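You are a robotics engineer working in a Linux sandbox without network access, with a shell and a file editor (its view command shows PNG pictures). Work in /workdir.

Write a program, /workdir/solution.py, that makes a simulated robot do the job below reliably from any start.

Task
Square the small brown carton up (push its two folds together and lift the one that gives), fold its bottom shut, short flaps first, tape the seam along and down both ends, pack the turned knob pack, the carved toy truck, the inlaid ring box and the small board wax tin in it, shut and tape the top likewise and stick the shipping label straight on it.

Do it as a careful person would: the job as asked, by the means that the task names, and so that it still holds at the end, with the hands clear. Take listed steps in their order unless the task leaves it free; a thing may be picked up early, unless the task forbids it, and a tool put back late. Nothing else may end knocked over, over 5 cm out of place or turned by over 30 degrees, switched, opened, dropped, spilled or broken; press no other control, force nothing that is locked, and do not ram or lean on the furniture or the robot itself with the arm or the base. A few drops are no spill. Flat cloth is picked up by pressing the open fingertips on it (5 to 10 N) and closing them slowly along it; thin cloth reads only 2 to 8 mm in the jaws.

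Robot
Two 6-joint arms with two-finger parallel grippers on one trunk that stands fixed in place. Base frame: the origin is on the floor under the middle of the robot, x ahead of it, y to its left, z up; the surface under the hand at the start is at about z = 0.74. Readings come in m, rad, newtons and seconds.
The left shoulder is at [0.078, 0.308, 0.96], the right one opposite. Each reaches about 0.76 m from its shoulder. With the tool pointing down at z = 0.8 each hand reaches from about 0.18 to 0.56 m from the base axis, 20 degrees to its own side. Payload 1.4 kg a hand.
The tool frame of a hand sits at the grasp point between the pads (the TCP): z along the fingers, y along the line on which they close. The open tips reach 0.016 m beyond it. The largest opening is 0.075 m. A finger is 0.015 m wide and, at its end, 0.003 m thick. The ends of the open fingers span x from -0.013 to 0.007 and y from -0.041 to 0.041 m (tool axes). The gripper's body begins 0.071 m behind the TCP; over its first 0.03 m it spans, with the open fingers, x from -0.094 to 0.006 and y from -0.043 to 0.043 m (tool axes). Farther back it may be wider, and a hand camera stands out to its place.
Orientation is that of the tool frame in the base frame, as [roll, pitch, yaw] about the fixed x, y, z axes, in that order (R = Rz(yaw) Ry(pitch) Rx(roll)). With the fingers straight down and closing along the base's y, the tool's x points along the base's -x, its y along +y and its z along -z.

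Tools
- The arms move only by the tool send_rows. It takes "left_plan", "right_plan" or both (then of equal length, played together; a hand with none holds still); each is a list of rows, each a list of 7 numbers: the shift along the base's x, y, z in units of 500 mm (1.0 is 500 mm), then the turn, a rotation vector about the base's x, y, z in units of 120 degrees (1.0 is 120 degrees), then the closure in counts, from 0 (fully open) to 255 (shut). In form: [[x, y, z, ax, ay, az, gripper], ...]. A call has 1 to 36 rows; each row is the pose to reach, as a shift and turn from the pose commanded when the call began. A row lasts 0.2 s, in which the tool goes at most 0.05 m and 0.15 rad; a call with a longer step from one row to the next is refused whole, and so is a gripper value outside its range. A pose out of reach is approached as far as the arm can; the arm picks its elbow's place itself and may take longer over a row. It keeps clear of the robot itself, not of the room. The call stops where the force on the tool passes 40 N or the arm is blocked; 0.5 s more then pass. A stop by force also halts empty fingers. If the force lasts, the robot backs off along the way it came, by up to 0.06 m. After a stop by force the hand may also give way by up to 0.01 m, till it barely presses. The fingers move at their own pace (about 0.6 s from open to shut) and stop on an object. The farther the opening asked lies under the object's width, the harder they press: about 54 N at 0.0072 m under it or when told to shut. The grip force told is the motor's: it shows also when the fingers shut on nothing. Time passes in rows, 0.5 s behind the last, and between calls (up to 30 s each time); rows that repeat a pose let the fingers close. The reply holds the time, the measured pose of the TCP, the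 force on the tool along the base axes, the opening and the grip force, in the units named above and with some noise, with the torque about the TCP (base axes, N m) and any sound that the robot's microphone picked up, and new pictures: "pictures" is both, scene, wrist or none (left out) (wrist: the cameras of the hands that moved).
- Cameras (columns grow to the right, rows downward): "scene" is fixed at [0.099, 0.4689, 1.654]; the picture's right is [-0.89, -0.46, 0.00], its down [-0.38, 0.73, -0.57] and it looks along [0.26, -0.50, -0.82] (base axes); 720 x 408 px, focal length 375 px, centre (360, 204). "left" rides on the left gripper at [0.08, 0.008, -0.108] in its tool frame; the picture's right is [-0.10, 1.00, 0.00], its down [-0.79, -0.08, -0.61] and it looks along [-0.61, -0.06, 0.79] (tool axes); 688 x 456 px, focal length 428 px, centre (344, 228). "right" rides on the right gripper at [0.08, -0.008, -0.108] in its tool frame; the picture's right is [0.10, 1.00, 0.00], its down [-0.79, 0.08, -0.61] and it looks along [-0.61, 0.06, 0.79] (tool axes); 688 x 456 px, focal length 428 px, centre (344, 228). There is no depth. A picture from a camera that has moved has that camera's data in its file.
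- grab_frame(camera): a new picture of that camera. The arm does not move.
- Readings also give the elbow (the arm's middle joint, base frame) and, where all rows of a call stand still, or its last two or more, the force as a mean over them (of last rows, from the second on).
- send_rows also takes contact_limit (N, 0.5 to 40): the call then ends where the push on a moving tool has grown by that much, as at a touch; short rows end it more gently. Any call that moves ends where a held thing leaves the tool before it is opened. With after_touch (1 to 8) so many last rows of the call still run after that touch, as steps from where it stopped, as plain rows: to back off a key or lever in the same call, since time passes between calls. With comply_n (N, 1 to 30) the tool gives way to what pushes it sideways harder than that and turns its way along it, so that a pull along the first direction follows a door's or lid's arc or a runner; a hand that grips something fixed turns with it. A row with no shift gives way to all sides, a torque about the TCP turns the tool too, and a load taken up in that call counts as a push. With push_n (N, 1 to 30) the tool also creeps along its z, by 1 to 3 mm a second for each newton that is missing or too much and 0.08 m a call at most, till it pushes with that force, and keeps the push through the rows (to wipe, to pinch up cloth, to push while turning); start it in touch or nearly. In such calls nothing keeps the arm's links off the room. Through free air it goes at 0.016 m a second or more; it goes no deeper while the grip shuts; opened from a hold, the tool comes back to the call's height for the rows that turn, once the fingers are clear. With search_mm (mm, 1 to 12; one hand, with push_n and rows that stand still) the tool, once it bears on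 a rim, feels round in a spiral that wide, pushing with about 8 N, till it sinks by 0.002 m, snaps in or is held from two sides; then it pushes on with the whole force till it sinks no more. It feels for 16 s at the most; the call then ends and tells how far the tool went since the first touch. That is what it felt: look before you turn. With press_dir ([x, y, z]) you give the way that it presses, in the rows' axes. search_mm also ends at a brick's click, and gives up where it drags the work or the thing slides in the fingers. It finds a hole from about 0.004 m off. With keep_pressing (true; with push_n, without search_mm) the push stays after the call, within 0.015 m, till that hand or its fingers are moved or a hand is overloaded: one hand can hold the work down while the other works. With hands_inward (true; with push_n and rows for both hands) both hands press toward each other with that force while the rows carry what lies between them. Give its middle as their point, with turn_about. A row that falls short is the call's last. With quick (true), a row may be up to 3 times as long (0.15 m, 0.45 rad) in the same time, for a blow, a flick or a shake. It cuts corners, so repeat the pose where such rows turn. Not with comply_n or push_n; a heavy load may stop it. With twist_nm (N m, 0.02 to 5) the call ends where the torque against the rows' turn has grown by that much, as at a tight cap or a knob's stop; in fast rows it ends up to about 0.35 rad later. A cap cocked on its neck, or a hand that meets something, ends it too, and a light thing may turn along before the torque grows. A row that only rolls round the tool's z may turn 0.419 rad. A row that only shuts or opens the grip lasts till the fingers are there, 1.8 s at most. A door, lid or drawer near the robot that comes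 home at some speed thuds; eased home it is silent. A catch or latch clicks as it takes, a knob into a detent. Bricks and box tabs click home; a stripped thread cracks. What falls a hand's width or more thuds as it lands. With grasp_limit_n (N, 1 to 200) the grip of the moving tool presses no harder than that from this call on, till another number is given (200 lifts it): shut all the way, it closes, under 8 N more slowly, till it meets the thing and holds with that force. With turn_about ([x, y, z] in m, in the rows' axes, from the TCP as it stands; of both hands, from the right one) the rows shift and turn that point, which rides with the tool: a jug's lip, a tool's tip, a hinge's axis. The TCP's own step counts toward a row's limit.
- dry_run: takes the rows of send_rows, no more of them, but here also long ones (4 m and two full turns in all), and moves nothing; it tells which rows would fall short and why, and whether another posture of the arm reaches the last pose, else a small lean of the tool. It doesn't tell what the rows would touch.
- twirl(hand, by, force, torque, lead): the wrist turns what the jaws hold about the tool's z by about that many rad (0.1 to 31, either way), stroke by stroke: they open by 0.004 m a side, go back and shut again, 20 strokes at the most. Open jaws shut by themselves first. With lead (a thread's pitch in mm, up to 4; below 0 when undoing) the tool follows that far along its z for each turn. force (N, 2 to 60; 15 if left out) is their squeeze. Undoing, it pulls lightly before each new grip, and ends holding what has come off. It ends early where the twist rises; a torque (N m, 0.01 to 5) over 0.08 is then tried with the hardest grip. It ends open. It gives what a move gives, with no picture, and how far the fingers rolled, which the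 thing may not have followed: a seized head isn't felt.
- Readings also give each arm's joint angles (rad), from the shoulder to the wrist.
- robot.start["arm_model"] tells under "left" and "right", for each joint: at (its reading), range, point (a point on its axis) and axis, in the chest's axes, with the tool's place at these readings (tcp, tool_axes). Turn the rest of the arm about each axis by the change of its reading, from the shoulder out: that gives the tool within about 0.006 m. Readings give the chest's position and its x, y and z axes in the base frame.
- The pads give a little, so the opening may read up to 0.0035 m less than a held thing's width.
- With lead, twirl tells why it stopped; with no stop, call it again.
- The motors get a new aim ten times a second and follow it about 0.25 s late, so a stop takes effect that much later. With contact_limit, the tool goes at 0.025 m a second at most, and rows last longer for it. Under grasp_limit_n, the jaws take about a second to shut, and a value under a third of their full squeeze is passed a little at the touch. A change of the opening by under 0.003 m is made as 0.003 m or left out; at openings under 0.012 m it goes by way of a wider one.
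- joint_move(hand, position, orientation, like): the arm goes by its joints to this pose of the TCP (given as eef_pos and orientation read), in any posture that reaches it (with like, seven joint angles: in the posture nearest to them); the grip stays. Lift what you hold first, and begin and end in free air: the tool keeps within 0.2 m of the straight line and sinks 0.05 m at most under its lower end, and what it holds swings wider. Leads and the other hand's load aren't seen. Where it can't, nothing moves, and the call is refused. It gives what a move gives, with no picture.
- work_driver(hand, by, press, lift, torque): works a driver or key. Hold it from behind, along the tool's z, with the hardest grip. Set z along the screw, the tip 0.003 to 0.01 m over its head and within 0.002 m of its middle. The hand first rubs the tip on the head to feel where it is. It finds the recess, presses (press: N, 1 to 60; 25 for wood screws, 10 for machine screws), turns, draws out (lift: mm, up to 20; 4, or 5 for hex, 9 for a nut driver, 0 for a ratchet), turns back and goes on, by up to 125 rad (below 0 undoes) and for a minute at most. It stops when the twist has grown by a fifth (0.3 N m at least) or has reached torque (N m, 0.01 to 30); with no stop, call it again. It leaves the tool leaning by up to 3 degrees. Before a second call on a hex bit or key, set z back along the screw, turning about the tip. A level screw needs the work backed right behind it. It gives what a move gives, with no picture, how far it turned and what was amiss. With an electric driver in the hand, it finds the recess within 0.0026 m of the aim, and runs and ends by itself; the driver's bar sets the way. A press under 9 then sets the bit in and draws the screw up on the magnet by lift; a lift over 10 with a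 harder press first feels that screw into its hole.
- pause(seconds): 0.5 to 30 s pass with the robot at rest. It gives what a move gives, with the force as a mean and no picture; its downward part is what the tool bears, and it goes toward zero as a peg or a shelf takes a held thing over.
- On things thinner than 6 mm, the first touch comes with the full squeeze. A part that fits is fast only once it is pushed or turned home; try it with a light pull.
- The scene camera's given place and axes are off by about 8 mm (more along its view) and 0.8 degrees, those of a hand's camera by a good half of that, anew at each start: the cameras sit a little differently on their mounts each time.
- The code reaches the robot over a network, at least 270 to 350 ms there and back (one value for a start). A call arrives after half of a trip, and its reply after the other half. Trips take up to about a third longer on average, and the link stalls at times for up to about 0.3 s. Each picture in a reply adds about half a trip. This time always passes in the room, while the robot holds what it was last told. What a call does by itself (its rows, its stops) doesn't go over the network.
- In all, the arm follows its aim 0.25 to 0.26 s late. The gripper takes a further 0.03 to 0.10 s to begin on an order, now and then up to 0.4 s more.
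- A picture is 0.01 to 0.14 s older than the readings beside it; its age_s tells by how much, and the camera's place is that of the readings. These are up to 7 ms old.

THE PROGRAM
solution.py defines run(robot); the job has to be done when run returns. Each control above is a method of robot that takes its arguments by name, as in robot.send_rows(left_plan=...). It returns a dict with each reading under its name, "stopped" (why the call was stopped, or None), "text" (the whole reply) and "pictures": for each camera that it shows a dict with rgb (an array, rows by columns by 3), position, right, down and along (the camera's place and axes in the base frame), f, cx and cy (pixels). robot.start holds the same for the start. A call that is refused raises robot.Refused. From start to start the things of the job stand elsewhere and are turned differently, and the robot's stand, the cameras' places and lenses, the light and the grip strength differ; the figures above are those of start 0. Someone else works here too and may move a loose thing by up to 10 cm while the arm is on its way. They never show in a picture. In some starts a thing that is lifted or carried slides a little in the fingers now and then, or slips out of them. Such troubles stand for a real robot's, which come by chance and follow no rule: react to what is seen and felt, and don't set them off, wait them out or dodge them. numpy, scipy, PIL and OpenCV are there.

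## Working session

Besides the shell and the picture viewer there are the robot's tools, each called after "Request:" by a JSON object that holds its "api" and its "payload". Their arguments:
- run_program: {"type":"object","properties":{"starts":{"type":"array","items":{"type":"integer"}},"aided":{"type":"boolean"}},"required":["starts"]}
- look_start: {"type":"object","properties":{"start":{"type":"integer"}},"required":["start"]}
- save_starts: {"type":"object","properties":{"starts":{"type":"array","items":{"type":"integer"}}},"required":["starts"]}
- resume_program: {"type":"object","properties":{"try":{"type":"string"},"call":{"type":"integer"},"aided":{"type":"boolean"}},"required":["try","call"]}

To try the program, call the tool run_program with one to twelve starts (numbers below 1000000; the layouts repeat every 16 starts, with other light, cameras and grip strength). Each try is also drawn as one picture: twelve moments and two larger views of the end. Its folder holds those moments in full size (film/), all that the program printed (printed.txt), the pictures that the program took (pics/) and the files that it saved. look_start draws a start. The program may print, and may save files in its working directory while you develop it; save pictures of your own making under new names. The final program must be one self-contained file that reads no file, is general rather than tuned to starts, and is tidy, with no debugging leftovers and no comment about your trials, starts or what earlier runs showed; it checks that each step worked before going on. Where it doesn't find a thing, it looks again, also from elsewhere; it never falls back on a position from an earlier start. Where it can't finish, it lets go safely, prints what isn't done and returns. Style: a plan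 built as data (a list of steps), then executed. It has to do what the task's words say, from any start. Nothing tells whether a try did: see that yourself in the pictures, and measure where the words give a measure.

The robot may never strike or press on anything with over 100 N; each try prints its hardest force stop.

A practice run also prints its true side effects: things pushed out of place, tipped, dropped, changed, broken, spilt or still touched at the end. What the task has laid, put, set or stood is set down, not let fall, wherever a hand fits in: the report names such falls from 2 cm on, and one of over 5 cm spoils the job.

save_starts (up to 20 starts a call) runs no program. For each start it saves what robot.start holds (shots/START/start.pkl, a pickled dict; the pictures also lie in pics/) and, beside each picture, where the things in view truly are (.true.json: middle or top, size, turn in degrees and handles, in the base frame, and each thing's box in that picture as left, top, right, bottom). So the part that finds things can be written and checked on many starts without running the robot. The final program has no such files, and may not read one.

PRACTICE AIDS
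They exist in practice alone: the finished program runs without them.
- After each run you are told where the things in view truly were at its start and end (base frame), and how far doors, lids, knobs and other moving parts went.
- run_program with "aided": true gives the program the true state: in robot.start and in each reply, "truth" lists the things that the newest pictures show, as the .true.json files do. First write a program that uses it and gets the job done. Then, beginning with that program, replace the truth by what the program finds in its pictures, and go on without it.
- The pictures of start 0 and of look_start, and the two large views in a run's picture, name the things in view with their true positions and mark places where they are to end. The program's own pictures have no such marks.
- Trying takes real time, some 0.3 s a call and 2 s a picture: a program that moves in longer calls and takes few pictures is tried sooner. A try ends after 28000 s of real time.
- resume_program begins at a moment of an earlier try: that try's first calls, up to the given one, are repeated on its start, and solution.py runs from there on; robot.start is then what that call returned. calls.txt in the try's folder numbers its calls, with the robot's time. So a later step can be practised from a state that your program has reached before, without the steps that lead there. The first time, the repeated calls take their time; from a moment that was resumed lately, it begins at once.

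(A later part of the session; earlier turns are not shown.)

```bash
cd /workdir; cat fin/c_things.py fin/e_find.py
```

```text
# ---------------------------------------------------------------- the things

BOARD, FLAP = 3.5, 75.5                 # the card's thickness and a flap's length, mm
LENGTH, WIDTH, HEIGHT = 220, 150, 101   # the carton inside, mm
GOODS = {'knob pack': (80, 48, 36), 'toy truck': (92, 44, 38), 'ring box': (52, 52, 38), 'wax tin': (56, 56, 30)}
LABEL, LABEL_HEIGHT, LEAFLET_LEAN = (76, 114, 0.2), 75, 35
ROLL, ROLLER = V(40, 8, 29), V(151, -52, 29)    # the tape roll's and the roller's middles in the gun's frame
GUN_GRIP = Frame((-0.055, -0.018, 0.025), tool(180, -12))       # the tool's place on the gun while it tapes


def panels(frame, skew, upper, lower):
    """The carton's twelve panels as boxes, about the middle of its walls: x along the seam, z along the tube.

    Walls and flaps go round from the long wall at -y; a flap is 0 degrees open and 90 shut.
    """
    slant = V(cos(skew), sin(skew), 0) * WIDTH / 2; long = V(LENGTH / 2, 0, 0)
    folds = [-long - slant, long - slant, long + slant, -long + slant]; boxes = []
    for k in range(4):
        a, b = folds[k], folds[(k + 1) % 4]
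        width = norm(b - a); u = (b - a) / width; inward = V(-u[1], u[0], 0)
        half = HEIGHT / 2 - BOARD * (k % 2)
        boxes.append(frame.box((a + b - inward * BOARD) / 2, (width, BOARD, 2 * half), np.c_[u, inward, UP]))
        for end, angle in ((1, upper[k]), (-1, lower[k])):
            out, under = UP * end * cos(angle) + inward * sin(angle), inward * cos(angle) - UP * end * sin(angle)
            boxes.append(frame.box((a + b + out * FLAP - under * BOARD) / 2 + UP * end * half,
                                   (width - 2 * BOARD, BOARD, FLAP), np.c_[u, under, out]))
    return boxes


def backed(panel, mm):
    """A panel's box made thicker by mm on its inner face, or on its outer face where mm is negative."""
    middle, axes, half = panel
    return middle + axes[:, 1] * mm / 2000, axes, half + V(0, abs(mm) / 2000, 0)


class Carton:
    """The carton's state. Its frame lies on the table: under the lower long wall's middle while the carton
    lies (the upper end then points along -y), and under the carton's middle while it stands."""

    def __init__(self, spot, lying=True, skew=2, upper=(0, 0, 0, 0), lower=(0, 0, 0, 0)):
        self.spot, self.lying, self.skew, self.upper, self.lower = V(*spot), lying, skew, V(*upper), V(*lower)

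    def but(self, **changes): return Carton(**{**vars(self), **changes})

    @property
    def frame(self): return on_table(*self.spot)

    @property
    def rim(self):
        """The height of the long flaps' upper hinges while it stands, mm."""
        return HEIGHT + (BOARD if self.lower.min() > 45 else FLAP)

    @property
    def middle(self):
        at = self.frame
        if self.lying: return Frame(at(WIDTH / 2 * cos(self.skew), 0, BOARD + WIDTH / 2 * sin(self.skew)), at.R @ Rx(90))
        return Frame(at(0, 0, self.rim - HEIGHT / 2), at.R)

    def boxes(self): return panels(self.middle, self.skew, self.upper, self.lower)


def block(size, middle): return V(*middle) + SIGNS * size / 2
def disc(r, z, x=0, y=0): return np.array([(x + r * cos(a), y + r * sin(a), z) for a in range(0, 360, 15)])
def gun_boxes(at): return [at.box(ROLL, (100, 100, 58)), at.box((-85, -18, 27), (140, 30, 34)), at.box((125, -35, 29), (80, 60, 58))]


GUN_SKIN = np.vstack([disc(r, z, *c[:2])[::k] for r, c, k in ((55, ROLL, 2), (12, ROLLER, 4)) for z in (0, 58)] + [block((140, 24, 34), (-85, -18, 27))])


def shape(name, spot):
    """A thing's boxes where it stands at spot (x, y and yaw)."""
    at = on_table(*spot)
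    if name == 'gun': return gun_boxes(at)
    if name == 'feeder': return [at.box((0, 26, 37.5), (120, 118, 75)), at.box((0, 0, LABEL_HEIGHT), LABEL)]
    if name == 'leaflet': return [at.box((110, 0, 124), (30, 520, 330), Ry(LEAFLET_LEAN))]
    return [at.box((0, 0, GOODS[name][2] / 2), GOODS[name])]


# ---------------------------------------------------------------- finding the things

LOOKS = {   # a thing's parts: their colour, and points on their skin in its frame
    'knob pack': [('blue', block(GOODS['knob pack'], (0, 0, 18)))],
    'ring box': [('brown', block(GOODS['ring box'], (0, 0, 19)))],
    'toy truck': [('tan', np.vstack([block((92, 28, 16), (0, 0, 15)), block((26, 28, 2), (0, 0, 37))]))],
    'wax tin': [('green', np.vstack([disc(23, 30), disc(26, 19), disc(26, 1)]))],
    'gun': [('red', disc(36, 54, *ROLL[:2])), ('red', block((124, 17, 35), ZERO) @ Rz(-4) + V(-84, -18, 28))]}
SYMMETRY = {'knob pack': 180, 'ring box': 90, 'toy truck': 180, 'wax tin': 1, 'gun': 360}
TIN_RIM = 0.013         # the grey rim that parts the tin's green top from its green side
COMPASS = np.array([(cos(a), sin(a)) for a in range(0, 360, 20)])


class Patch:
    """A patch of one colour in a view: how far it reaches in each direction, where its edge is not hidden."""

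    def __init__(self, view, contour, blind, cloud):
        self.view, self.cloud = view, cloud
        reach = contour @ COMPASS.T; ends = contour[reach.argmax(0)]
        self.reach, self.free = reach.max(0) + 0.5, ~blind[ends[:, 1], ends[:, 0]]
        self.at = view.on_level((contour.min(0) + contour.max(0)) / 2, TABLE + cloud[:, 2].mean() / 1000)
        self.mm = (self.at - view.p) @ view.R[:, 2] / view.f * 1000
        self.size = (self.reach[:9] + self.reach[9:]).max() * self.mm / norm(cloud[:, None] - cloud, axis=2).max()

    def misses(self, spot):
        """By how many mm the part's outline passes the patch's, were the thing at spot."""
        at = on_table(*spot)
        return ((self.view.px(at.origin + self.cloud @ at.R.T / 1000) @ COMPASS.T).max(0) - self.reach)[self.free] * self.mm


def patches(view, colour, cloud, covered):
    """The patches of a colour that are about as large as a part."""
    blind = view.hidden | view.cover(*covered)
    join = 3 + 2 * int(TIN_RIM * view.f / (view.p[2] - TABLE) / 2) * (colour == 'green')
    mask = cv2.morphologyEx((view.colour(colour) & ~blind).astype('uint8'), cv2.MORPH_OPEN, np.ones((2, 2), 'uint8'), anchor=(0, 0))
    mask = cv2.morphologyEx(np.roll(mask, (1, 1), (0, 1)), cv2.MORPH_CLOSE, np.ones((join, join), 'uint8'))
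    blind[[0, -1]] = blind[:, [0, -1]] = True; blind = grown(blind, 2)
    contours = [c[:, 0] for c in cv2.findContours(mask, cv2.RETR_EXTERNAL, cv2.CHAIN_APPROX_SIMPLE)[0] if cv2.contourArea(c) > 25]
    found = [Patch(view, c, blind, cloud) for c in contours]
    return [p for p in found if 0.45 < p.size < 1.35 and p.free.sum() > 6 and 0.13 < p.at[0] < 0.85 and -0.75 < p.at[1] < 0.5]


def locate(name, views, covering, near=None):
    """The spot of a thing in the views (or None) and its patches. The boxes covering hide what looks like it."""
    covered = [c + (SIGNS * (h + 0.004)) @ A.T for c, A, h in covering]
    parts = [[p for v in views for p in patches(v, colour, cloud, covered)] for colour, cloud in LOOKS[name]]
    seeds = [p for p in parts[0] if near is None or norm(p.at[:2] - near[:2]) < 0.2]
    best, offset = (9, None, []), LOOKS[name][0][1].mean(0) * V(1, 1, 0) / 1000
    while seeds:
        seed = max(seeds, key=lambda s: sum(p.free.sum() for p in seeds if norm(p.at - s.at) < 0.025))
        seeds = [p for p in seeds if norm(p.at - seed.at) > 0.025]
        own = [p for p in parts[0] if norm(p.at - seed.at) < 0.04] + [p for k in parts[1:] for p in k if 0.09 < norm(p.at - seed.at) < 0.17]

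        def misses(spot, scale): return softened(np.concatenate([p.misses(spot) for p in own]) / scale)

        middle = np.median([p.at for p in own if p.cloud is seed.cloud], 0)
        spot = min((V(*(middle - Rz(yaw) @ offset)[:2], yaw) for yaw in range(-180, 180, 10)), key=lambda s: norm(misses(s, 6)))
        for scale in (4, 1.5): spot = least_squares(misses, spot, args=(scale,), x_scale=V(0.001, 0.001, 1), max_nfev=12).x
        fitting = {p: (abs(p.misses(spot)) < 4 + p.mm).sum() for p in own}
        own = [p for p in own if fitting[p] > 0.6 * p.free.sum()]
        score = sum(map(fitting.get, own))
        if score > best[0] and len({id(p.cloud) for p in own}) == len(parts): best = score, spot, own
    return best[1:]


def paper(view): return np.where(view.hidden, np.nan, np.clip((view.light - 0.45) / 0.35, 0, 1)).astype('float32')


def fit_label(views, spot, reaches):
    return fit_outline(views, lambda x: shape('feeder', x)[1:], spot, V(0.01, 0.01, 4), reaches, field=paper)


def feeder(views):
    """The spot of the label on its feeder: a white rectangle with a dark margin on three sides."""
    def pattern(X):
        label, top = outside(X, V(*LABEL[:2]) / 2) < 0, outside(X - V(0, 38), V(60, 47)) < 0
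        return (label & (X[..., 1] > -15)) * 1.0 - (top & ~label)
    score, spot = best_match(votes(views, paper, GRID + UP * LABEL_HEIGHT / 1000), pattern, range(-180, 0, 4))
    return fit_label(views, spot, (8, 5, 3))[0] if score > 90 else None


def leaflet(views, covering):
    """The spot of the leaflet's foot: that of the leaning plane on which the views agree about its drawings."""
    y, s = np.meshgrid(np.arange(-0.35, 0.45, 0.005), np.arange(0.02, 0.24, 0.005))
    plane = np.stack([s * sin(LEAFLET_LEAN), y, s * cos(LEAFLET_LEAN)], -1)
    fields = [np.where(v.hidden | grown(v.cover(*corners(covering)), 4), np.nan, v.brown).astype('float32') for v in views]

    def agreement(x, yaw):
        X = V(x, -0.3, TABLE) + plane @ Rz(yaw).T
        laid = [np.where((X - v.p) @ v.R[:, 2] > 0.05, v.sample(f, v.px(X)), np.nan) for v, f in zip(views, fields)]
        marks = np.nan_to_num([cv2.blur(a, (3, 3)) - cv2.GaussianBlur(a, (11, 11), 4) for a in laid])
        return marks.sum(0) ** 2 - (marks ** 2).sum(0)

    x, yaw = max(itertools.product(np.arange(0.52, 0.9, 0.008), (-5, 0, 5)), key=lambda c: agreement(*c).sum())
    weight = np.sqrt(np.maximum(agreement(x, yaw).sum(0), 0))
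    return shifted(V(x, -0.3, yaw), 0, 1000 * y[0][np.convolve(weight, np.hanning(91) ** 0.3, 'same').argmax()])


def table_edges(views):
    """The x of the table's near edge, and the y of its right and left edges."""
    top, x, y = votes(views, lambda v: v.light > 0.42) - 0.05, GRID[:, 0, 0], GRID[0, :, 1]
    near = x[np.cumsum(top[x < 0.42][:, (y > -0.4) & (y < 0.2)].mean(1)).argmin()]
    across = np.cumsum(top[(x > near + 0.02) & (x < near + 0.3)].mean(0))
    return near, (y[across.argmin()], y[across.argmax()])


def fit_carton(views, carton):
    """The carton's state fitted to the views, and the share of its outline that fits."""
    def state(x): return carton.but(spot=x[:3], skew=x[3], upper=x[4:8], lower=x[8:])
    squared = carton.skew > 20
    flaps = [np.where((angles < 60) & free, 4, 0.01) for angles, free in ((carton.upper, squared), (carton.lower, squared and carton.lying))]
    spread = np.r_[0.02, 0.02, 5, 8 if squared and carton.lower.min() < 45 else 0.01, *flaps]
    x = np.r_[carton.spot, carton.skew, carton.upper, carton.lower]
    x, share = fit_outline(views, lambda x: state(x).boxes(), x, spread, (24, 14, 8, 5))
    return state(x), share


def sought_carton(views, carton):
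    """The carton at the spot, up to 0.13 m from its own, where its outline best parts card from other things."""
    shifts = np.array([(x, y, 0) for x, y in itertools.product(np.arange(-0.128, 0.13, 0.008), repeat=2)])
    fields, best = [v.card() for v in views], (-np.inf,)
    for turn in range(-45, 46, 5):
        boxes, score = carton.but(spot=carton.spot + V(0, 0, turn)).boxes(), np.zeros(len(shifts))
        for view, field in zip(views, fields):
            marks, n = outline(view, boxes, 0.02)
            if not len(marks): continue
            uv = view.px(on_edges(corners(boxes), marks) + shifts[:, None]); n = n * 0.008 * view.f / norm(view.p - carton.middle.origin)
            score += np.nansum(view.sample(field, uv - n) - view.sample(field, uv + n), 1)
        best = max(best, (score.max(), score.argmax(), turn))
    return carton.but(spot=carton.spot + V(*shifts[best[1], :2], best[2]))


def tape_contrast(views, at, across, facing):
    """How much a place on the carton differs in colour from the card to either side of it; nan where it is not seen."""
    X = at + np.outer((-45, -8, 0, 8, 45), across) / 1000
    found = []
    for view in (view for view in views if unit(view.p - at) @ facing > 0.3):
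        colours = np.array([laid_on(view, field, X[None])[0] for field in (view.strength, np.log(view.light))]).T
        found.append(norm(colours[1:4].mean(0) - colours[[0, 4]], axis=1).min())
    return np.fmax.reduce(found, initial=np.nan)
```

```bash
cd /workdir; cat fin/f_holds.py
```

```text
# ---------------------------------------------------------------- how the hands stand to the work

def lack(have, want, unit_of_lack):
    """By how much values fall short of what is wanted, as one number."""
    return norm(np.maximum(want - np.asarray(have), 0)) / unit_of_lack


def between(a, b, share): return a + (b - a) * share


class Room:
    """What a piece of work has to keep clear of: boxes, and the table's near edge."""

    def __init__(self, boxes, near): self.boxes, self.near = boxes, near
    def keeps(self, points, mm): return lack(distance(points, self.boxes), mm / 1000, 0.006)
    def bears(self, points, mm): return lack(np.asarray(points)[..., 0], self.near + mm / 1000, 0.005)

    def strain(self, ways, work=(), mm=7):
        """What stands against the hands being at these waypoints, with the boxes of the work about them."""
        strain, arms = [], []
        for hand, way in ways.items():
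            q, margin = way.solve(hand)
            give = jacobian(hand, q, way.pt).T @ way.F / STIFF
            X, r = balls(hand, q); arms.append((balls(hand, q + give)[0], X, r))
            points = hand_points(way.gap / 1000)
            P = way.p + (points[points[:, 2] < -0.01] - way.pt) @ way.R.T
            strain += [lack(np.r_[margin, q + give - Q_LOW, Q_HIGH - q - give], 0.16, 0.05), lack(-abs(give), -0.14, 0.02),
                       lack(leeway(hand, X, r), 0.014, 0.005), lack(X[3:5, 0], 0.07, 0.015), lack(P[:, 2], TABLE + 0.008, 0.004),
                       self.keeps(P, 15), lack(distance(P, work), mm / 1000, 0.004),
                       lack(arm_room(hand, q, [*self.boxes, *work]), 0.015, 0.005)]
        return strain + [lack([apart(a[k], a[2], b[k], b[2]) for k in (0, 1)], 0.012, 0.005) for a, b in itertools.combinations(arms, 2)]


class Sweep(Room):
    """Gathers the points near the table that a piece of work passes through."""

    def __init__(self, *holds):
        super().__init__([], 0)
        self.points = np.zeros((0, 3))
        for hold in holds: hold.strains(self)

    def keeps(self, points, mm):
        self.points = np.vstack([self.points, points[points[:, 2] < TABLE + 0.09]])
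        return 0


class Hold:
    """The hands' waypoints for one piece of work. CHOICES is what is free in them: a likely value and a spread each."""
    CHOICES = {}

    def __init__(self, x, **given):
        vars(self).update(zip(self.CHOICES, x), choices=x, **given)

    @classmethod
    def suited(cls, room, start=(), **given):
        """The choices that strain the arms least; .left_over tells what strain remains."""
        likely, spread = np.array(list(cls.CHOICES.values()), float).T
        first = (np.r_[start, likely[len(start):]] - likely) / spread + 0.3
        fit = least_squares(lambda u: np.r_[cls(likely + u * spread, **given).strains(room), 0.5 * u], first, max_nfev=25, ftol=0.005)
        hold = cls(likely + fit.x * spread, **given)
        hold.left_over = fit.fun[:-len(likely)].max()
        return hold


class Dragging(Hold):
    """Both fingertips press on the flat carton and slide it towards the spot goal, 40 degrees at a time."""
    CHOICES = dict(way_x=(0, 0.04), way_y=(0, 0.04), way_yaw=(0, 12), left_x=(-30, 40), left_y=(20, 40), left_tilt=(18, 6), left_roll=(0, 30),
                   right_x=(140, 40), right_y=(-20, 40), right_tilt=(8, 8), right_roll=(0, 30))
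    MIDDLE, HALF = 75, V(160, 97)       # the x of what is pressed on, and its usable half sizes
    PRESS, PULL = 7, 2.8                # N

    @property
    def part(self): return 1 / math.ceil(abs(self.goal[2] - self.carton.spot[2]) / 40 + 0.01)

    def spot(self, share):
        bulge = V(self.way_x, self.way_y, self.way_yaw) * 4 * share * (1 - share)
        return shifted(between(shifted(self.carton.spot, self.MIDDLE), shifted(self.goal, self.MIDDLE), share) + bulge, -self.MIDDLE)

    def press(self, hand, share, up=0, effort=0, pull=ZERO):
        x, y, tilt, roll = (getattr(self, f'{hand}_{part}') for part in ('x', 'y', 'tilt', 'roll'))
        p = on_table(*self.spot(share))(x, y, BOARD + (BOARD if self.carton.lying else self.carton.rim) + up)
        return Way(p, tool(heading(p - shoulder(hand)), tilt, roll), 0, pull - UP * effort * self.PRESS)

    def strains(self, room):
        tips = V((self.left_x, self.left_y), (self.right_x, self.right_y))
        strain = [lack(-outside(tips - V(self.MIDDLE, 0), self.HALF), 0, 5), lack(norm(tips[0] - tips[1]), 150, 15), lack((-self.left_tilt, -self.right_tilt), -28, 2)]
        for share in np.linspace(0, 1, 7)[1:]:
            carton = self.carton.but(spot=self.spot(share))
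            strain += [room.keeps(skin(carton.boxes(), 0.04), 15), room.bears(carton.frame(self.MIDDLE), 60)]
        for share, up in ((0, 30), (0, 0), (self.part / 2, 0), (self.part, 0), (self.part, 30)):
            ways = {hand: self.press(hand, share, up, 1) for hand in HANDS}
            strain += room.strain(ways) + [room.bears([way.p for way in ways.values()], 25)]
        return strain


class Turning(Dragging):
    """The same on the shut upper end of the standing carton."""
    CHOICES = {**Dragging.CHOICES, 'way_x': (0, 0.01), 'way_y': (0, 0.01), 'left_x': (-75, 20), 'left_y': (0, 20), 'right_x': (75, 20), 'right_y': (0, 20)}
    MIDDLE, HALF, PRESS, PULL = 0, V(90, 45), 4.5, 3.4


class Squaring(Hold):
    """The left fingertip pins the lower layer of the flat carton; the right one lifts the far fold and pushes it over."""
    CHOICES = dict(pin_x=(-25, 18), az=(75, 10), tilt=(35, 3), fold_az=(180, 12), fold_tilt=(29, 3))
    FOLD_Y, OVER = -45, 137

    def pin(self, y, z, push=0):
        at = self.carton.frame
        return Way(at(self.pin_x, y, z), at.R @ tool(self.az, self.tilt, self.az + 3), 0, at.along(0, max(push - 5, 0) / 4, -push))

    def fold(self, angle, push=0, out=0):
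        at = self.carton.frame; R = at.R @ Ry(-angle)
        r, under = np.interp(angle, (0, 90), (148, 137)) + out, np.interp(angle, (0, 6, 60), (1.5, 7.4, 4))
        force = at.along(-max(sin(angle), angle < 90), 0, cos(angle) * (0.5 if angle < 90 else 1)) * push
        return Way(at(110, self.FOLD_Y, BOARD) + R @ V(r, 0, -under) / 1000, at.R @ tool(self.fold_az, self.fold_tilt, self.fold_az - 90), 0, force)

    def strains(self, room):
        at, pin = self.carton.frame, self.pin(-124, 3, 10)
        strain = [room.bears([at(self.pin_x, -135), at(275, self.FOLD_Y)], 15), room.bears(at(0, 0), 60)]
        for angle in (2, 90, 120, self.OVER):
            boxes = self.carton.but(skew=angle).boxes()
            strain += room.strain({'left': pin, 'right': self.fold(angle, 3)}, boxes, 2) + [room.keeps(skin(boxes, 0.04), 15)]
        return strain


class Raising(Hold):
    """The left hand pinches the lying carton's upper long flap, lifts the carton by it and stands it up at the spot goal."""
    CHOICES = dict(x=(0, 25), az=(45, 8), dip=(16, 4), roll=(90, 5), yaw_share=(0.3, 0.3), way_x=(0, 0.04), way_y=(0, 0.04))

    def state(self, angle):
        """The frame of the carton's middle when it has been turned up by angle."""
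        k, height = angle / 90, self.carton.but(lying=False).rim - HEIGHT / 2
        x, y = between(self.carton.middle.origin[:2], self.goal[:2], k) + V(self.way_x, self.way_y) * 4 * k * (1 - k)
        yaw = between(self.carton.spot[2], self.goal[2], k + (self.yaw_share - 0.5) * 4 * k * (1 - k))
        z = height * sin(angle) + (WIDTH / 2 + BOARD) * cos(angle) + np.interp(angle, (0, 20, 80, 90), (0, 14, 20, 0))
        return Frame(on_table(x, y)(0, 0, z), Rz(yaw) @ Rx(90 - angle))

    def pinch(self, angle, gap=0):
        middle, bent = self.state(angle), np.interp(angle, (0, 30, 80, 90), (self.dip, 2, 4, 0))
        flap = -bent if angle else self.carton.upper[2]
        hinge = V(self.x + WIDTH / 2 * cos(self.carton.skew), WIDTH / 2 * sin(self.carton.skew) + BOARD / 2, HEIGHT / 2)
        return Way(middle(*hinge + 63 * V(0, -sin(flap), cos(flap))), middle.R @ Rx(-90 - bent) @ tool(self.az, 90, self.roll), gap, pt=ZERO)

    def strains(self, room):
        strain = []
        for angle in (0, 30, 60, 90):
            middle = self.state(angle); boxes = panels(middle, self.carton.skew, self.carton.upper, self.carton.lower)
            strain += room.strain({'left': self.pinch(angle)}, boxes[:7] + boxes[8:], 3)
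            strain += [room.keeps(skin(boxes, 0.04), 20), room.bears(middle.origin, 60)]
        return strain + room.strain({'left': self.pinch(0, 40).back(60)}) + room.strain({'left': self.pinch(90, 40).back(45)})


class Folding(Hold):
    """Both hands push a pair of facing flaps in, so that their pushes on the light carton cancel.

    CREASE is the greatest torque that such a flap takes, in N mm, and DEEP the angle that it is pushed to.
    """

    def hinge(self, hand):
        """The frame of a hand's flap: x along the hinge, y into the carton, z up."""
        at, k = self.carton.frame, self.FLAPS[hand]
        R, reach = at.R @ Rz(90 * k), LENGTH / 2 if k % 2 else WIDTH / 2
        return Frame(at.origin + R @ V(self.shift * (1 if k < 2 else -1), -reach - BOARD / 2, self.carton.rim - BOARD * (k % 2)) / 1000, R)

    def reach(self, angle): return np.interp(angle, (30, min(self.DEEP, 130)), (60, self.r))

    def push(self, hand, angle, effort=0, out=0, shear=0, lift=0):
        """The fingertip on a flap at this angle. An effort of 1 is the force that the crease usually takes."""
        hinge, along, normal = self.hinge(hand), V(0, sin(angle), cos(angle)), V(0, -cos(angle), sin(angle))
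        inward, aside, yaw, back = (getattr(self, f'{hand}_{part}', 0) for part in ('inward', 'aside', 'yaw', 'back'))
        R = hinge.R @ Rx(inward - np.interp(angle, (85, 130), (0, back))) @ Ry(aside) @ Rz(yaw) @ DOWN
        force = effort * self.CREASE * np.interp(angle, (0, 10, 24, 45, 80, 110), (0.2, 0.55, 1, 1, 0.65, 0.45)) / self.reach(angle)
        return Way(hinge(*along * (self.reach(angle) + lift) + normal * (3.5 + out)), R, 0, hinge.along(*-force * normal - V(shear, 0, 0)))

    def felt(self, hand, arm):
        """How far a hand has folded its flap, with what effort, and by how much its tip has sunk towards the hinge."""
        _, y, z = self.hinge(hand).local(arm.pose()[0])
        angle = heading((z, y)) + 4; usual = self.push(hand, angle, 1).F
        return angle, arm.exerts() @ usual / (usual @ usual), self.reach(angle) - math.hypot(y, z)

    def folded(self, angle):
        return self.carton.but(upper=[angle if k in self.FLAPS.values() else a for k, a in enumerate(self.carton.upper)])

    def strains(self, room):
        boxes = self.carton.boxes()
        strain = [room.bears(corners(boxes[::3]).mean(1), 10), room.keeps(skin(boxes[::3], 0.04), 20)]
        for angle, effort, out in ((0, 0, 20), (52, 1.2, 0), (82, 1.2, 0), (self.DEEP, 1, 0))[:3 + (self.DEEP > 90)]:
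            ways = {hand: self.push(hand, angle, effort, out) for hand in HANDS}
            flaps = enumerate(self.folded(angle).boxes()[1::3])
            work = [backed(flap, 25) if k in self.FLAPS.values() else backed(backed(flap, -90), 4) for k, flap in flaps if k in self.FLAPS.values() or k % 2 == 0]
            strain += room.strain(ways, work, 3)
        return strain


class ShortFolding(Folding):
    CHOICES = dict(shift=(4, 15), r=(40, 4), left_inward=(18, 10), left_aside=(-3, 10), left_yaw=(-35, 40), left_back=(17, 8),
                   right_inward=(0, 10), right_aside=(-10, 10), right_yaw=(-100, 40), right_back=(14, 8))
    FLAPS, CREASE, DEEP, SHEARS = {'left': 3, 'right': 1}, 320, 145, (2.8, 1.5, 0, -1.5, 4)


class LongFolding(Folding):
    CHOICES = dict(shift=(0, 12), r=(52, 3), left_inward=(35, 8), left_aside=(15, 12), left_yaw=(-80, 40),
                   right_inward=(38, 8), right_aside=(0, 12), right_yaw=(-45, 40))
    FLAPS, CREASE, DEEP, SHEARS = {'left': 2, 'right': 0}, 470, 84, (0,)


class Taping(Hold):
    """The right hand rolls the gun up the carton's +x wall, along the seam and down the other wall, and tips it to cut.
    The left hand first keeps the long flaps shut, and then steadies the carton from beside the tape."""
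    CHOICES = dict(rise=(80, 4), fall=(40, 1), shut_x=(-55, 12), shut_tilt=(24, 5), steady_x=(-10, 25), steady_y=(50, 5),
                   steady_az=(-40, 25), steady_tilt=(25, 5), steady_roll=(-40, 40))
    LOW, END, PAUSE = 74, LENGTH / 2 + BOARD + 10, 52       # the roller: how far down the walls, x at the walls, x while the left hand shifts
    CUT, GIVE = 20, 7       # the tipping that brings the blade to the wall; how far gun and fingers give under the roller's push, mm
    ROLLER_AT, off = GUN_GRIP.local(ROLLER / 1000) / 1000, ZERO     # off: by how much the roller has been felt to stand off, mm

    def roller(self, x, down, force=ZERO, tipped=0):
        """The roller at x, down mm below where it rolls on the top. The gun leans up from the seam less and less."""
        at, lean = self.carton.frame, np.interp(x, (-115, self.PAUSE), (self.fall, self.rise)) + tipped
        p = at(*self.off + V(x, 0, self.carton.rim + BOARD + 10 - down))
        return Way(p, at.R @ Ry(lean) @ Rx(90) @ GUN_GRIP.R, 0, at.R @ force, self.ROLLER_AT)

    def miss(self, arm):
        """How far an arm's roller stands from its goal, along the carton's axes."""
        return (arm.pose(self.ROLLER_AT)[0] - arm.goal(self.ROLLER_AT).p) @ self.carton.frame.R * 1000

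    def shut(self, up, gap, force=ZERO):
        at = self.carton.frame
        return Way(at(self.shut_x, 0, self.carton.rim + BOARD + up), at.R @ tool(0, self.shut_tilt), gap, at.R @ force)

    def steady(self, up, force=ZERO):
        at = self.carton.frame
        return Way(at(self.steady_x, self.steady_y, self.carton.rim + BOARD + up),
                   at.R @ tool(self.steady_az, self.steady_tilt, self.steady_roll), 0, at.R @ force)

    def gun(self, way):
        R = way.R @ GUN_GRIP.R.T
        return Frame(way.p - R @ ROLLER / 1000, R)

    def strains(self, room):
        shut, steady, push = self.shut(0, 40, V(3, 0, -16)), self.steady(0, V(-3, 0, -16)), V(5.5, 0, 0)
        strain = room.strain({'left': self.shut(50, 75)})
        midway = self.roller(self.PAUSE, 0, -5 * UP)
        for left, right in ((shut, self.roller(self.END + 20, self.LOW)), (shut, self.roller(self.END, 0, -push)), (self.shut(25, 40), midway),
                            (self.steady(30), midway), (steady, self.roller(-30, 0, -6 * UP)), (steady, self.roller(-self.END, 0, push)),
                            (steady, self.roller(-self.END, self.LOW, push)), (steady, self.roller(-self.END - 12, 30)),
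                            (steady, self.roller(-self.END - 22, self.LOW, ZERO, self.CUT))):
            gun = self.gun(right); points = gun.origin + GUN_SKIN @ gun.R.T / 1000
            strain += room.strain({'left': left, 'right': right}) + [room.keeps(points, 15), lack(distance(points, [SHELF]), 0.02, 0.005)]
            strain.append(lack(distance(left.p + (hand_points(left.gap / 1000) - TIP) @ left.R.T, gun_boxes(gun)), 0.012, 0.004))
        return strain


class Tipping(Hold):
    """Both hands squeeze the shut end of the carton, each with one open finger, and lay it down at the spot goal."""
    CHOICES = dict(lean=(45, 3), first=(50, 5), last=(-15, 5))

    def squeeze(self, hand, angle, force=0, out=0):
        s = SIDE[hand]
        at = on_table(*between(shifted(self.carton.spot, 0, -48), shifted(self.goal, 0, -6), angle / 90))
        R = at.R @ Rx(between(self.first, self.last, angle / 90)) @ tool(90 - 90 * s, self.lean, -90 * s)
        z = 126 * sin(angle) + 120 * cos(angle) + 12 * sin(2 * angle)
        finger = TIP - V(0, 0.0375, 0) * np.sign(R[:, 1] @ at.along(s))
        return Way(at(-s * (LENGTH / 2 + BOARD + out), 0, z), R, 75, at.along(s * force), finger)

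    def strains(self, room):
        walls = self.carton.boxes()[::3]
        strain = [room.bears(corners(walls).mean(1), 10), room.keeps(skin(walls, 0.04), 20)]
        for angle, out in ((0, 25), (0, 0), (45, 0), (90, 0), (90, 25)):
            strain += room.strain({hand: self.squeeze(hand, angle, 7 * (out == 0), out) for hand in HANDS})
        return strain


class Labelling(Hold):
    """The left hand pinches the jutting end of the label at the spot feeder, peels it off and lays it along the carton's seam.
    The right fingertip keeps it there while the left fingers let go."""
    CHOICES = dict(x=(0, 6), az=(0, 14), dip=(15, 4), lay_dip=(33, 3), dab_az=(130, 25), dab_tilt=(18, 5), dab_roll=(90, 40))
    HALF = LABEL[1] / 2
    aside, askew = 0, 0     # by how much the held label has been seen to be off, in mm and degrees

    def pinch(self, at, back, up, dip, gap=0):
        """The fingers on the end of a label, which is back mm behind the frame at and up mm above it."""
        return Way(at(self.x, -back, up), at.R @ Rx(-dip) @ tool(90 + self.az, 90, self.roll), gap, pt=ZERO)

    def peel(self, share, gap=0):
        back, up, dip = (np.interp(share, (0, 0.5, 1), marks) for marks in ((self.HALF, 50, 60), (4, 35, 85), (self.dip, 28, 28)))
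        return self.pinch(on_table(*self.feeder), back, LABEL_HEIGHT + up, dip, gap)

    def lay(self, angle, gap=0):
        """The label's far end lies in its place, and the held one is raised about it by this angle."""
        at, back = self.carton.frame, (LABEL[1] - 2) * cos(angle)
        end = Frame(at(self.HALF - back, -self.aside, self.carton.rim + BOARD), at.R @ Rz(-90 - self.askew))
        return self.pinch(end, 0, LABEL[1] * sin(angle), self.lay_dip, gap)

    def hanging(self, x):
        """The label as a box while it hangs over the carton: its held end's place, and its turn and slope."""
        end = Frame(self.carton.frame(*x[:3]), self.carton.frame.R @ Rz(x[3]) @ Ry(x[4]))
        return [end.box((self.HALF, 0, 0), LABEL, Rz(90))]

    def dab(self, x, y, up=0, force=0):
        at = self.carton.frame
        return Way(at(x, y, self.carton.rim + BOARD + up), at.R @ tool(self.dab_az, self.dab_tilt, self.dab_roll), 0, -UP * force)

    def strains(self, room):
        boxes = self.carton.boxes()
        strain = [room.bears(corners(boxes[::3]).mean(1), 10), room.keeps(skin(boxes[::3], 0.04), 20)]
        for way in (self.peel(0, 30).back(40), self.peel(0, 30), self.peel(1)):
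            strain += room.strain({'left': way}, boxes, 12)
        for ways in ({'left': self.lay(55)}, {'left': self.lay(7), 'right': self.dab(25, 0, 0, 6)}, {'left': self.lay(7, 8).back(35)},
                     {'right': self.dab(-50, 28, 0, 6)}, {'right': self.dab(50, 28, 0, 6)}):
            strain += room.strain(ways, boxes, 2)
        return strain


class Arrangement(Hold):
    """Where the carton lies to be squared, where it stands to be shut and taped, and where it is tipped and laid down."""
    PARTS = (Squaring, Raising, ShortFolding, LongFolding, Taping, ShortFolding, LongFolding, Taping, Tipping, Raising)
    CHOICES = dict(flat_x=(0.44, 0.04), flat_y=(-0.1, 0.04), flat_yaw=(-85, 12), x=(0.42, 0.04), y=(-0.12, 0.04), yaw=(-35, 12),
                   tip_x=(0, 0.025), tip_y=(0, 0.025), tip_yaw=(-40, 12), laid_x=(0, 25), laid_y=(-20, 25), laid_yaw=(-5, 10),
                   **{f'{k} {name}': choice for k, part in enumerate(PARTS) for name, choice in part.CHOICES.items()})

    def __init__(self, x, **given):
        super().__init__(x, **given)
        self.flat, self.standing = V(self.flat_x, self.flat_y, self.flat_yaw), V(self.x, self.y, self.yaw)
        self.tipping = self.standing + V(self.tip_x, self.tip_y, self.tip_yaw)
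        self.laid = shifted(self.tipping, self.laid_x, self.laid_y, self.laid_yaw)

    def holds(self):
        shut, ends = V(90, 90, 90, 90), V(0, 85, 0, 85)
        inverted, upright = Carton(self.standing, False, 90), Carton(self.standing, False, 90, lower=shut)
        cartons = (Carton(self.flat), Carton(self.flat, skew=87), inverted, inverted.but(upper=ends), inverted, upright,
                   upright.but(upper=ends), upright, inverted.but(spot=self.tipping, upper=shut), Carton(self.laid, skew=90, lower=shut))
        for k, (part, carton) in enumerate(zip(self.PARTS, cartons)):
            x = [getattr(self, f'{k} {name}') for name in part.CHOICES]
            goal = {Raising: self.standing, Tipping: self.laid}.get(part, carton.spot)
            yield (k, *x, *carton.spot, *goal), part(x, carton=carton, goal=goal)

    def strains(self, room):
        for key, hold in self.holds():
            if key not in self.known: self.known[key] = hold.strains(room)
        return [s for key, _ in self.holds() for s in self.known[key]]
```

```bash
cd /workdir; cat fin/g_job.py fin/h_carry.py
```

```text
# ---------------------------------------------------------------- the job's state

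REST = {'left': Way(V(0.26, 0.40, 0.99), tool(25, 10), pt=ZERO), 'right': Way(V(0.26, -0.44, 0.99), tool(-30, 10), pt=ZERO)}
CAMERA_AT = {hand: V(0.08, 0.008 * SIDE[hand], -0.108) for hand in HANDS}


def camera_axes(hand):
    """A hand camera's right, down and along in the tool frame, as columns."""
    along, down = unit((-0.61, -0.06 * SIDE[hand], 0.79)), V(-0.79, -0.08 * SIDE[hand], -0.61)
    right = unit(np.cross(down, along))
    return np.c_[right, np.cross(along, right), along]


def watching(hand, eye, target, roll):
    """The waypoint that puts a hand's camera at eye, with target above the fingers in its picture."""
    along = unit(target - eye); down = rotv(along * rad(roll)) @ unit(np.cross(along, np.cross(V(1, 0, 0), along)))
    R = np.c_[np.cross(down, along), down, along] @ Rx(-13) @ camera_axes(hand).T
    return Way(eye, R, 75, pt=CAMERA_AT[hand])


class Job(Bot):
    """The robot, its cameras and what it knows of the table."""

    def __init__(self, robot):
        super().__init__(robot)
        self.carton, self.spots = None, {}      # spots: x, y and yaw of each thing that stands on the table
        self.layout, self.gun_home = None, None
        self.holding = {}                       # by hand: the thing in it, the grip, and the spot that it was taken from

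    def boxes(self, *without):
        """What stands on the table, as boxes."""
        things = [box for name, spot in self.spots.items() if name not in without for box in shape(name, spot)]
        return things + ([] if 'carton' in without else self.carton.boxes())

    def room(self, *without): return Room(self.boxes(*without), self.near)

    def rest(self, *hands, boxes=None):
        for hand in hands or HANDS:
            if norm(self.arms[hand].goal(ZERO).p - REST[hand].p) > 0.03:
                self.travel(hand, REST[hand], boxes or self.boxes())

    def hold(self, kind, room=None, **given):
        """The best hold of a kind for the carton as it is, sought also from the choices that the layout has made."""
        tried = []
        for start in [(), *(hold.choices for _, hold in self.layout.holds() if type(hold) is kind)]:
            tried.append(kind.suited(room or self.room('carton'), start, **{'carton': self.carton, **given}))
            if tried[-1].left_over < 1: break
        best = min(tried, key=lambda hold: hold.left_over)
        self.log_hold(best)
        return best

    def withdraw(self, ways, **options):
        """Moves the hands towards their waypoints as far as they reach with ease."""
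        for hand, way in ways.items():
            now = self.arms[hand].goal(way.pt)
            shares = [k for k in np.linspace(0, 1, 9) if way.but(p=between(now.p, way.p, k)).solve(hand)[1] > 0.04]
            ways[hand] = way.but(p=between(now.p, way.p, max(shares, default=0)))
        return self.move(ways, **{'step': 18, **options})

    def go(self, hand, way, boxes=None, **options):
        """Takes a hand to a waypoint, the other one making way where it has to."""
        other = OTHER[hand]
        if apart(*balls(hand, way.solve(hand)[0]), *balls(other, self.arms[other].q)) < 0.005: self.rest(other)
        self.travel(hand, way, boxes or self.boxes(), **options)

    def gather(self, ways):
        """Takes both hands to their waypoints, first the one whose place is the freer."""
        def freedom(hand): return apart(*balls(hand, ways[hand].solve(hand)[0]), *balls(OTHER[hand], self.arms[OTHER[hand]].q))
        for hand in sorted(ways, key=freedom, reverse=True): self.go(hand, ways[hand])
        self.settle(*ways)

    def viewpoints(self, hand, targets, boxes, reach, side):
        """One viewpoint on each target, in postures that differ as much as they can, in a short order.

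        With side, they lie about that way from the target.
        """
        points, other = hand_points(0.075), balls(OTHER[hand], self.arms[OTHER[hand]].q)
        chosen = []
        for target in targets:
            fine = []
            for _ in range(600 if side is None else 2000):
                slant = unit(V(*self.rng.normal(size=2) * 0.55, 1) if side is None else unit(side) + self.rng.normal(size=3) * 0.14)
                way = watching(hand, target + slant * self.rng.uniform(*reach), target, self.rng.uniform(-180, 180))
                q, margin = way.solve(hand)
                ordinary = slant[2] > 0.6 and abs(q[4] - math.pi / 2) < 0.9 or side is not None
                if ordinary and margin > 0.2 and chain(hand, q)[2][3:, 0].min() > 0.14 and clearance(hand, q, points, boxes, other) > 0.035:
                    unlike = [norm((q - c) * V(1.5, 1.5, 1.5, 1, 1, 0.6)) for c, _ in chosen] or [-norm(q - self.arms[hand].q)]
                    fine.append((min(unlike), q, way))
                    if len(fine) == 25: break
            if fine: chosen.append(max(fine, key=lambda f: f[0])[1:])
        q = self.arms[hand].q
        while chosen:
            q, way = chosen.pop(int(np.argmin([abs(c - q).max() for c, _ in chosen])))
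            yield way

    def tour(self, hand, targets, boxes, reach=(0.27, 0.42), side=None):
        """Takes a hand's picture of each target that it can get a view of."""
        for way in self.viewpoints(hand, targets, boxes, reach, side):
            try: self.travel(hand, way, boxes)
            except Trouble: continue
            yield self.eyes.look(hand)

    def spot_of(self, name, views, near=None):
        """Where the views show a thing, or None. What has a colour like its own is left out of them."""
        alike = ('carton', 'leaflet', 'toy truck', 'ring box') if name in ('toy truck', 'ring box') else ()
        return locate(name, views, self.boxes(name, *{'carton', *self.spots} - {*alike}), near)[0]

    def note(self, name, spot):
        """Keeps a thing's new spot, at the one of its like turns that is nearest to the old; gives how far it moved."""
        old = self.spots[name]
        self.spots[name] = V(*spot[:2], old[2] + wrap(spot[2] - old[2], SYMMETRY[name]))
        return norm(spot[:2] - old[:2])

    def find(self, name):
        """Looks for a thing that is not where it was, ever wider about that place."""
        self.rest()
        last, views = on_table(*self.spots[name]), [self.eyes.look('scene')]
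        hand = 'left' if last.origin[1] > -0.1 else 'right'
        for spread in (30, 80, 150):
            views += self.tour(hand, [last(*self.rng.normal(size=2) * spread) for _ in range(2)], self.boxes() + UNEXPLORED[:1])
            spot = self.spot_of(name, views)
            if spot is not None: return self.note(name, spot)
            hand = OTHER[hand] if abs(last.origin[1]) < 0.25 else hand
        raise Trouble(f'the {name} is not to be seen')

    def see_carton(self, *hands, otherwise=()):
        """Looks at the carton from the scene camera and with the hands, and brings its state up to date.

        otherwise lists the states that it may be in instead. Gives the views.
        """
        views = []
        for _ in range(3):
            for hand in hands or HANDS:
                walls = corners(self.carton.boxes()[::3]).mean(1)
                views += self.tour(hand, [between(walls.mean(0), wall, 0.3) for wall in walls[:2]], self.boxes(), (0.33, 0.45))
            views.append(self.eyes.look('scene'))
            carton, share = fit_carton(views, self.carton)
            for state, far in [(state, False) for state in otherwise] + [(state, True) for state in (self.carton, *otherwise)]:
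                if share < (0.65 if far else 0.9):
                    other, its_share = fit_carton(views, sought_carton(views, state) if far else state)
                    if its_share > share + 0.03: carton, share = other, its_share
            self.log(carton, share, views)
            if share > 0.5:
                self.carton = carton
                return views
            self.rest(*hands)
        raise Trouble('the carton is not to be seen as it should be')


UNEXPLORED = [(V(0.5, 0, TABLE), LEVEL, V(0.4, 1, 0.09)), (V(0.86, -0.3, TABLE), LEVEL, V(0.3, 0.4, 0.4)),
              (V(0.4, 0.9, 1), LEVEL, V(1, 0.33, 1)), (V(0.4, -1, 1), LEVEL, V(1, 0.28, 1))]
OVERVIEW = {'left': [(0.27, 0.2), (0.5, 0.25), (0.52, 0.05)], 'right': [(0.45, -0.5), (0.64, -0.3), (0.24, -0.35)]}
CARTON_MARKS = {'left': [(-70, -70), (-70, 70), (-40, 0), (0, -60), (0, 60), (-70, 0)],
                'right': [(-50, -70), (-50, 70), (200, -70), (200, 70), (75, 0), (150, 0)]}


def survey(job):
    """Looks at the table from many postures, and calibrates arms and cameras on the flat carton."""
    first = [job.eyes.refresh(View(camera, job.robot.start['pictures'][camera], job.arms)) for camera in ('scene', 'right')]
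    job.rest(boxes=UNEXPLORED)
    views = [job.eyes.look('scene')]
    spot = flat_carton(first + views)
    for hand in ('right', 'left'):
        views += job.tour(hand, [V(x, y, TABLE) for x, y in OVERVIEW[hand]], UNEXPLORED, (0.36, 0.48))
        if spot is None: spot = flat_carton(views)
        if spot is None: raise Trouble('the flat carton is not to be seen')
        views += job.tour(hand, [on_table(*spot)(*mark) for mark in CARTON_MARKS[hand]], UNEXPLORED)
        job.rest(hand, boxes=UNEXPLORED)
    job.carton, share = job.eyes.calibrate(views, spot, (50, 45, 30, 18, 10, 6))
    job.log(job.carton, share, views)
    if share < 0.5: raise Trouble('the pictures of the flat carton do not agree')
    job.near, job.sides = table_edges(views)
    for name in ('feeder', 'leaflet', 'gun', *GOODS):
        hand = 'right' if name in ('leaflet', 'gun') else 'left'
        for _ in range(4):
            spot = feeder(views) if name == 'feeder' else leaflet(views, job.boxes()) if name == 'leaflet' else job.spot_of(name, views)
            if spot is not None: break
            views += job.tour(hand, [V(x, y, TABLE) + job.rng.normal(size=3) * V(0.06, 0.06, 0) for x, y in OVERVIEW[hand]], UNEXPLORED)
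        else:
            raise Trouble(f'the {name} is not to be seen')
        job.spots[name] = spot
    job.gun_home = job.spots['gun']

# ---------------------------------------------------------------- carrying things

TAKEN_AT = {'knob pack': V(0, 0, 29), 'toy truck': V(0, 0, 31), 'ring box': V(0, 0, 29), 'wax tin': V(0, 0, 25), 'gun': V(-75, -18, 25)}
JAWS = {'knob pack': 48, 'toy truck': 28, 'ring box': 52, 'wax tin': 56, 'gun': 23}     # a thing's width between the pads, mm
WEIGHT = {'gun': (V(30, -5, 25), 4), **{name: (V(0, 0, 18), 1) for name in GOODS}}      # where its weight acts, and that weight


def grips(name, tilts, point=None):
    """The tool's places on a thing, at these tilts and from each side that the thing can be taken from."""
    point = TAKEN_AT[name] if point is None else point
    return [Frame(Rz(az) @ point / 1000, tool(az, tilt)) for az in range(0, 360, max(SYMMETRY[name], 30)) for tilt in tilts]


def grasp(spot, grip, gap=None, up=0):
    """The waypoint at which the hand has the grip on a thing at spot."""
    at = on_table(*spot)
    return Way(at(*grip.origin * 1000) + UP * up / 1000, at.R @ grip.R, gap, pt=ZERO)


def wide(name): return min(JAWS[name] + 32, 75)
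def eyeing(way): return way.but(p=way.p + UP * 0.03 + way.R @ V(0.04, 0, -0.07))


def awkwardness(room, hand, name, spot, grip):
    """How much stands against a hand taking a thing from spot, or leaving it there, with this grip."""
    way = grasp(spot, grip, wide(name))
    if way.solve(hand)[1] < 0: return 50
    tips = way.p + hand_points(way.gap / 1000)[:len(FINGER)] @ way.R.T
    strain = [s for w in (way, way.back(50), eyeing(way)) for s in room.strain({hand: w})]
    return norm(strain + [room.keeps(tips, 10)]) + 0.5 * (1 + way.R[2, 2])


def pick(job, name, choose):
    """Takes a thing up from the table. choose() gives the awkwardness, the hand, the grip and whatever goes with them."""
    sought = False
    for _ in range(7):
        cost, *choice = choose()
        if cost > 14: raise Trouble(f'there is no way to move the {name}')
        hand, grip = choice[:2]; arm = job.arms[hand]
        job.rest(OTHER[hand])
        job.go(hand, eyeing(grasp(job.spots[name], grip, 75)))
        spot = job.spot_of(name, [job.eyes.look(hand)], job.spots[name])
        sought = spot is None and not sought
        if sought: job.find(name)
        if sought or spot is not None and job.note(name, spot) > 0.02: continue
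        way = grasp(job.spots[name], grip, wide(name))
        job.move({hand: way.back(45)}, hold=1); job.settle(hand)
        if job.move({hand: [way.back(k) for k in (34, 23, 13, 8, 4, 0)]}, hold=1) and norm(arm.pose(ZERO)[0] - way.p) < 0.012:
            job.move({hand: way.but(gap=0)}, hold=3)
        if arm.opening == 0 and (abs(arm.gap - JAWS[name]) < 7 if name == 'gun' else arm.gap > 20):
            arm.load = grip.local(WEIGHT[name][0] / 1000) / 1000, WEIGHT[name][1]
            arm.held = grip.local(GUN_SKIN / 1000 if name == 'gun' else skin(shape(name, ZERO)) - UP * TABLE) / 1000
            job.holding[hand] = name, grip, job.spots[name]
            if job.withdraw({hand: way.but(gap=0).back(0, 55)}, hold=1) and arm.holds(): return choice
        arm.release()
        job.move({hand: Way(gap=75)}, hold=2); job.withdraw({hand: way.but(gap=75).back(30, 45)})
    raise Trouble(f'the {name} cannot be picked up')


def lost(job, name, hand):
    """Whether a thing has slipped out of the hand. It is then taken to lie below that hand."""
    if job.arms[hand].holds(): return False
    job.arms[hand].release()
    job.spots[name] = V(*job.arms[hand].pose(ZERO)[0][:2], 0)
    return True


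def bring(job, name, hand, way):
    """Takes the hand that holds a thing to a waypoint. False where the thing slipped out on the way."""
    try:
        job.go(hand, way, job.boxes(name), turn=0.1)
    except Trouble:
        if job.arms[hand].holds(): raise
    return not lost(job, name, hand)


def put(job, name, hand, grip, spot):
    """Sets the thing in a hand down at spot. False where it slipped out on the way."""
    if not bring(job, name, hand, grasp(spot, grip, up=45)): return False
    job.move({hand: grasp(spot, grip, up=12)}, step=15, hold=1); job.settle(hand)
    if lost(job, name, hand): return False
    job.arms[hand].release()
    job.move({hand: grasp(spot, grip, up=-1)}, step=5, hold=1)
    job.move({hand: grasp(spot, grip, wide(name))}, hold=3)
    job.withdraw({hand: grasp(spot, grip).back(30, 35)})
    job.spots[name] = V(*spot)
    return True


def set_down(job, hand):
    """Sets the thing in a hand down where it was taken from."""
    name, grip, spot = job.holding[hand]
    if not put(job, name, hand, grip, spot): job.find(name)


def carry(job, name, choose):
    """Moves a thing. choose() gives the awkwardness, the hand, the grip and the spot to take it to."""
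    for _ in range(4):
        if put(job, name, *pick(job, name, choose)): return
        job.find(name)
    raise Trouble(f'the {name} keeps slipping')


def free_spots(job, name, about, yaws, points=np.zeros((0, 3))):
    """Spots on the table where a thing stands clear of the others and of the points, nearest to about first."""
    others, (right, left) = job.boxes(name), job.sides
    places = itertools.product(np.arange(job.near + 0.035, 0.62, 0.02), np.arange(right + 0.04, left - 0.035, 0.02))
    for x, y in sorted(places, key=lambda place: norm(place - about[:2]))[:400]:
        for yaw in yaws:
            own = shape(name, (x, y, yaw)); edges = skin(own[:1]); overhang = max(job.near - edges[:, 0].min(), right - edges[:, 1].min(), edges[:, 1].max() - left)
            if overhang < -0.005 and distance(skin(own), others).min() > 0.025 and distance(points, own).min(initial=1) > 0.028:
                yield V(x, y, yaw)


def best_move(job, name, spots, further=lambda spot: 0):
    """The least awkwardness, and its hand, grip and spot, for moving a thing to one of the spots; earlier ones are preferred."""
    room, best = job.room(name), (40,)
    hands, tilts = (['right'], range(-10, 31, 10)) if name == 'gun' else (HANDS, range(-30, 41, 10))
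    takes = sorted(((awkwardness(room, hand, name, job.spots[name], grip), hand, grip) for hand in hands for grip in grips(name, tilts)), key=lambda t: t[0])
    for k, spot in enumerate(spots):
        if k * 0.004 + takes[0][0] > best[0] - 0.3: break
        later = further(spot) + k * 0.004 + 3 * math.exp((job.near - spot[0]) / 0.03)
        for cost, hand, grip in takes:
            if later + cost < min(best[0], 14):
                best = min(best, (later + cost + awkwardness(room, hand, name, spot, grip), hand, grip, spot), key=lambda b: b[0])
    job.log_choice(name, best)
    return best


def clear_away(job, points, names):
    """Moves those of the named things away that stand among the points."""
    for name in sorted(set(names) & set(job.spots), key=lambda name: -job.spots[name][1]):
        if distance(points, shape(name, job.spots[name])).min() < 0.02:
            about = job.spots[name] + V(0, -0.05 if name == 'gun' else 0.05, 0)
            yaws = (40, 20, 0, -20) if name == 'gun' else about[2] + V(0, 45, -45, 90, -90)
            carry(job, name, lambda: best_move(job, name, free_spots(job, name, about, yaws, points)))
            job.rest()


def lay_gun_ready(job, sweep):
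    """Turns the gun on the table so that the right hand can take the grip for taping."""
    def regrip(spot): return awkwardness(job.room('gun'), 'right', 'gun', spot, GUN_GRIP)
    if regrip(job.spots['gun']) > 1.5:
        carry(job, 'gun', lambda: best_move(job, 'gun', free_spots(job, 'gun', V(0.38, -0.56), (50, 35, 65), sweep.points), regrip))


def return_gun(job):
    """Puts the gun back where it lay at first."""
    def at_home(spot): return norm(spot[:2] - job.gun_home[:2]) < 0.03 and abs(wrap(spot[2] - job.gun_home[2])) < 17
    def spots(): return filter(at_home, itertools.chain([job.gun_home], free_spots(job, 'gun', job.gun_home, job.gun_home[2] + V(0, 12, -12))))
    for _ in range(3):
        job.find('gun')
        if at_home(job.spots['gun']): return
        carry(job, 'gun', lambda: best_move(job, 'gun', spots()))
    raise Trouble('the gun is not back in its place')
```

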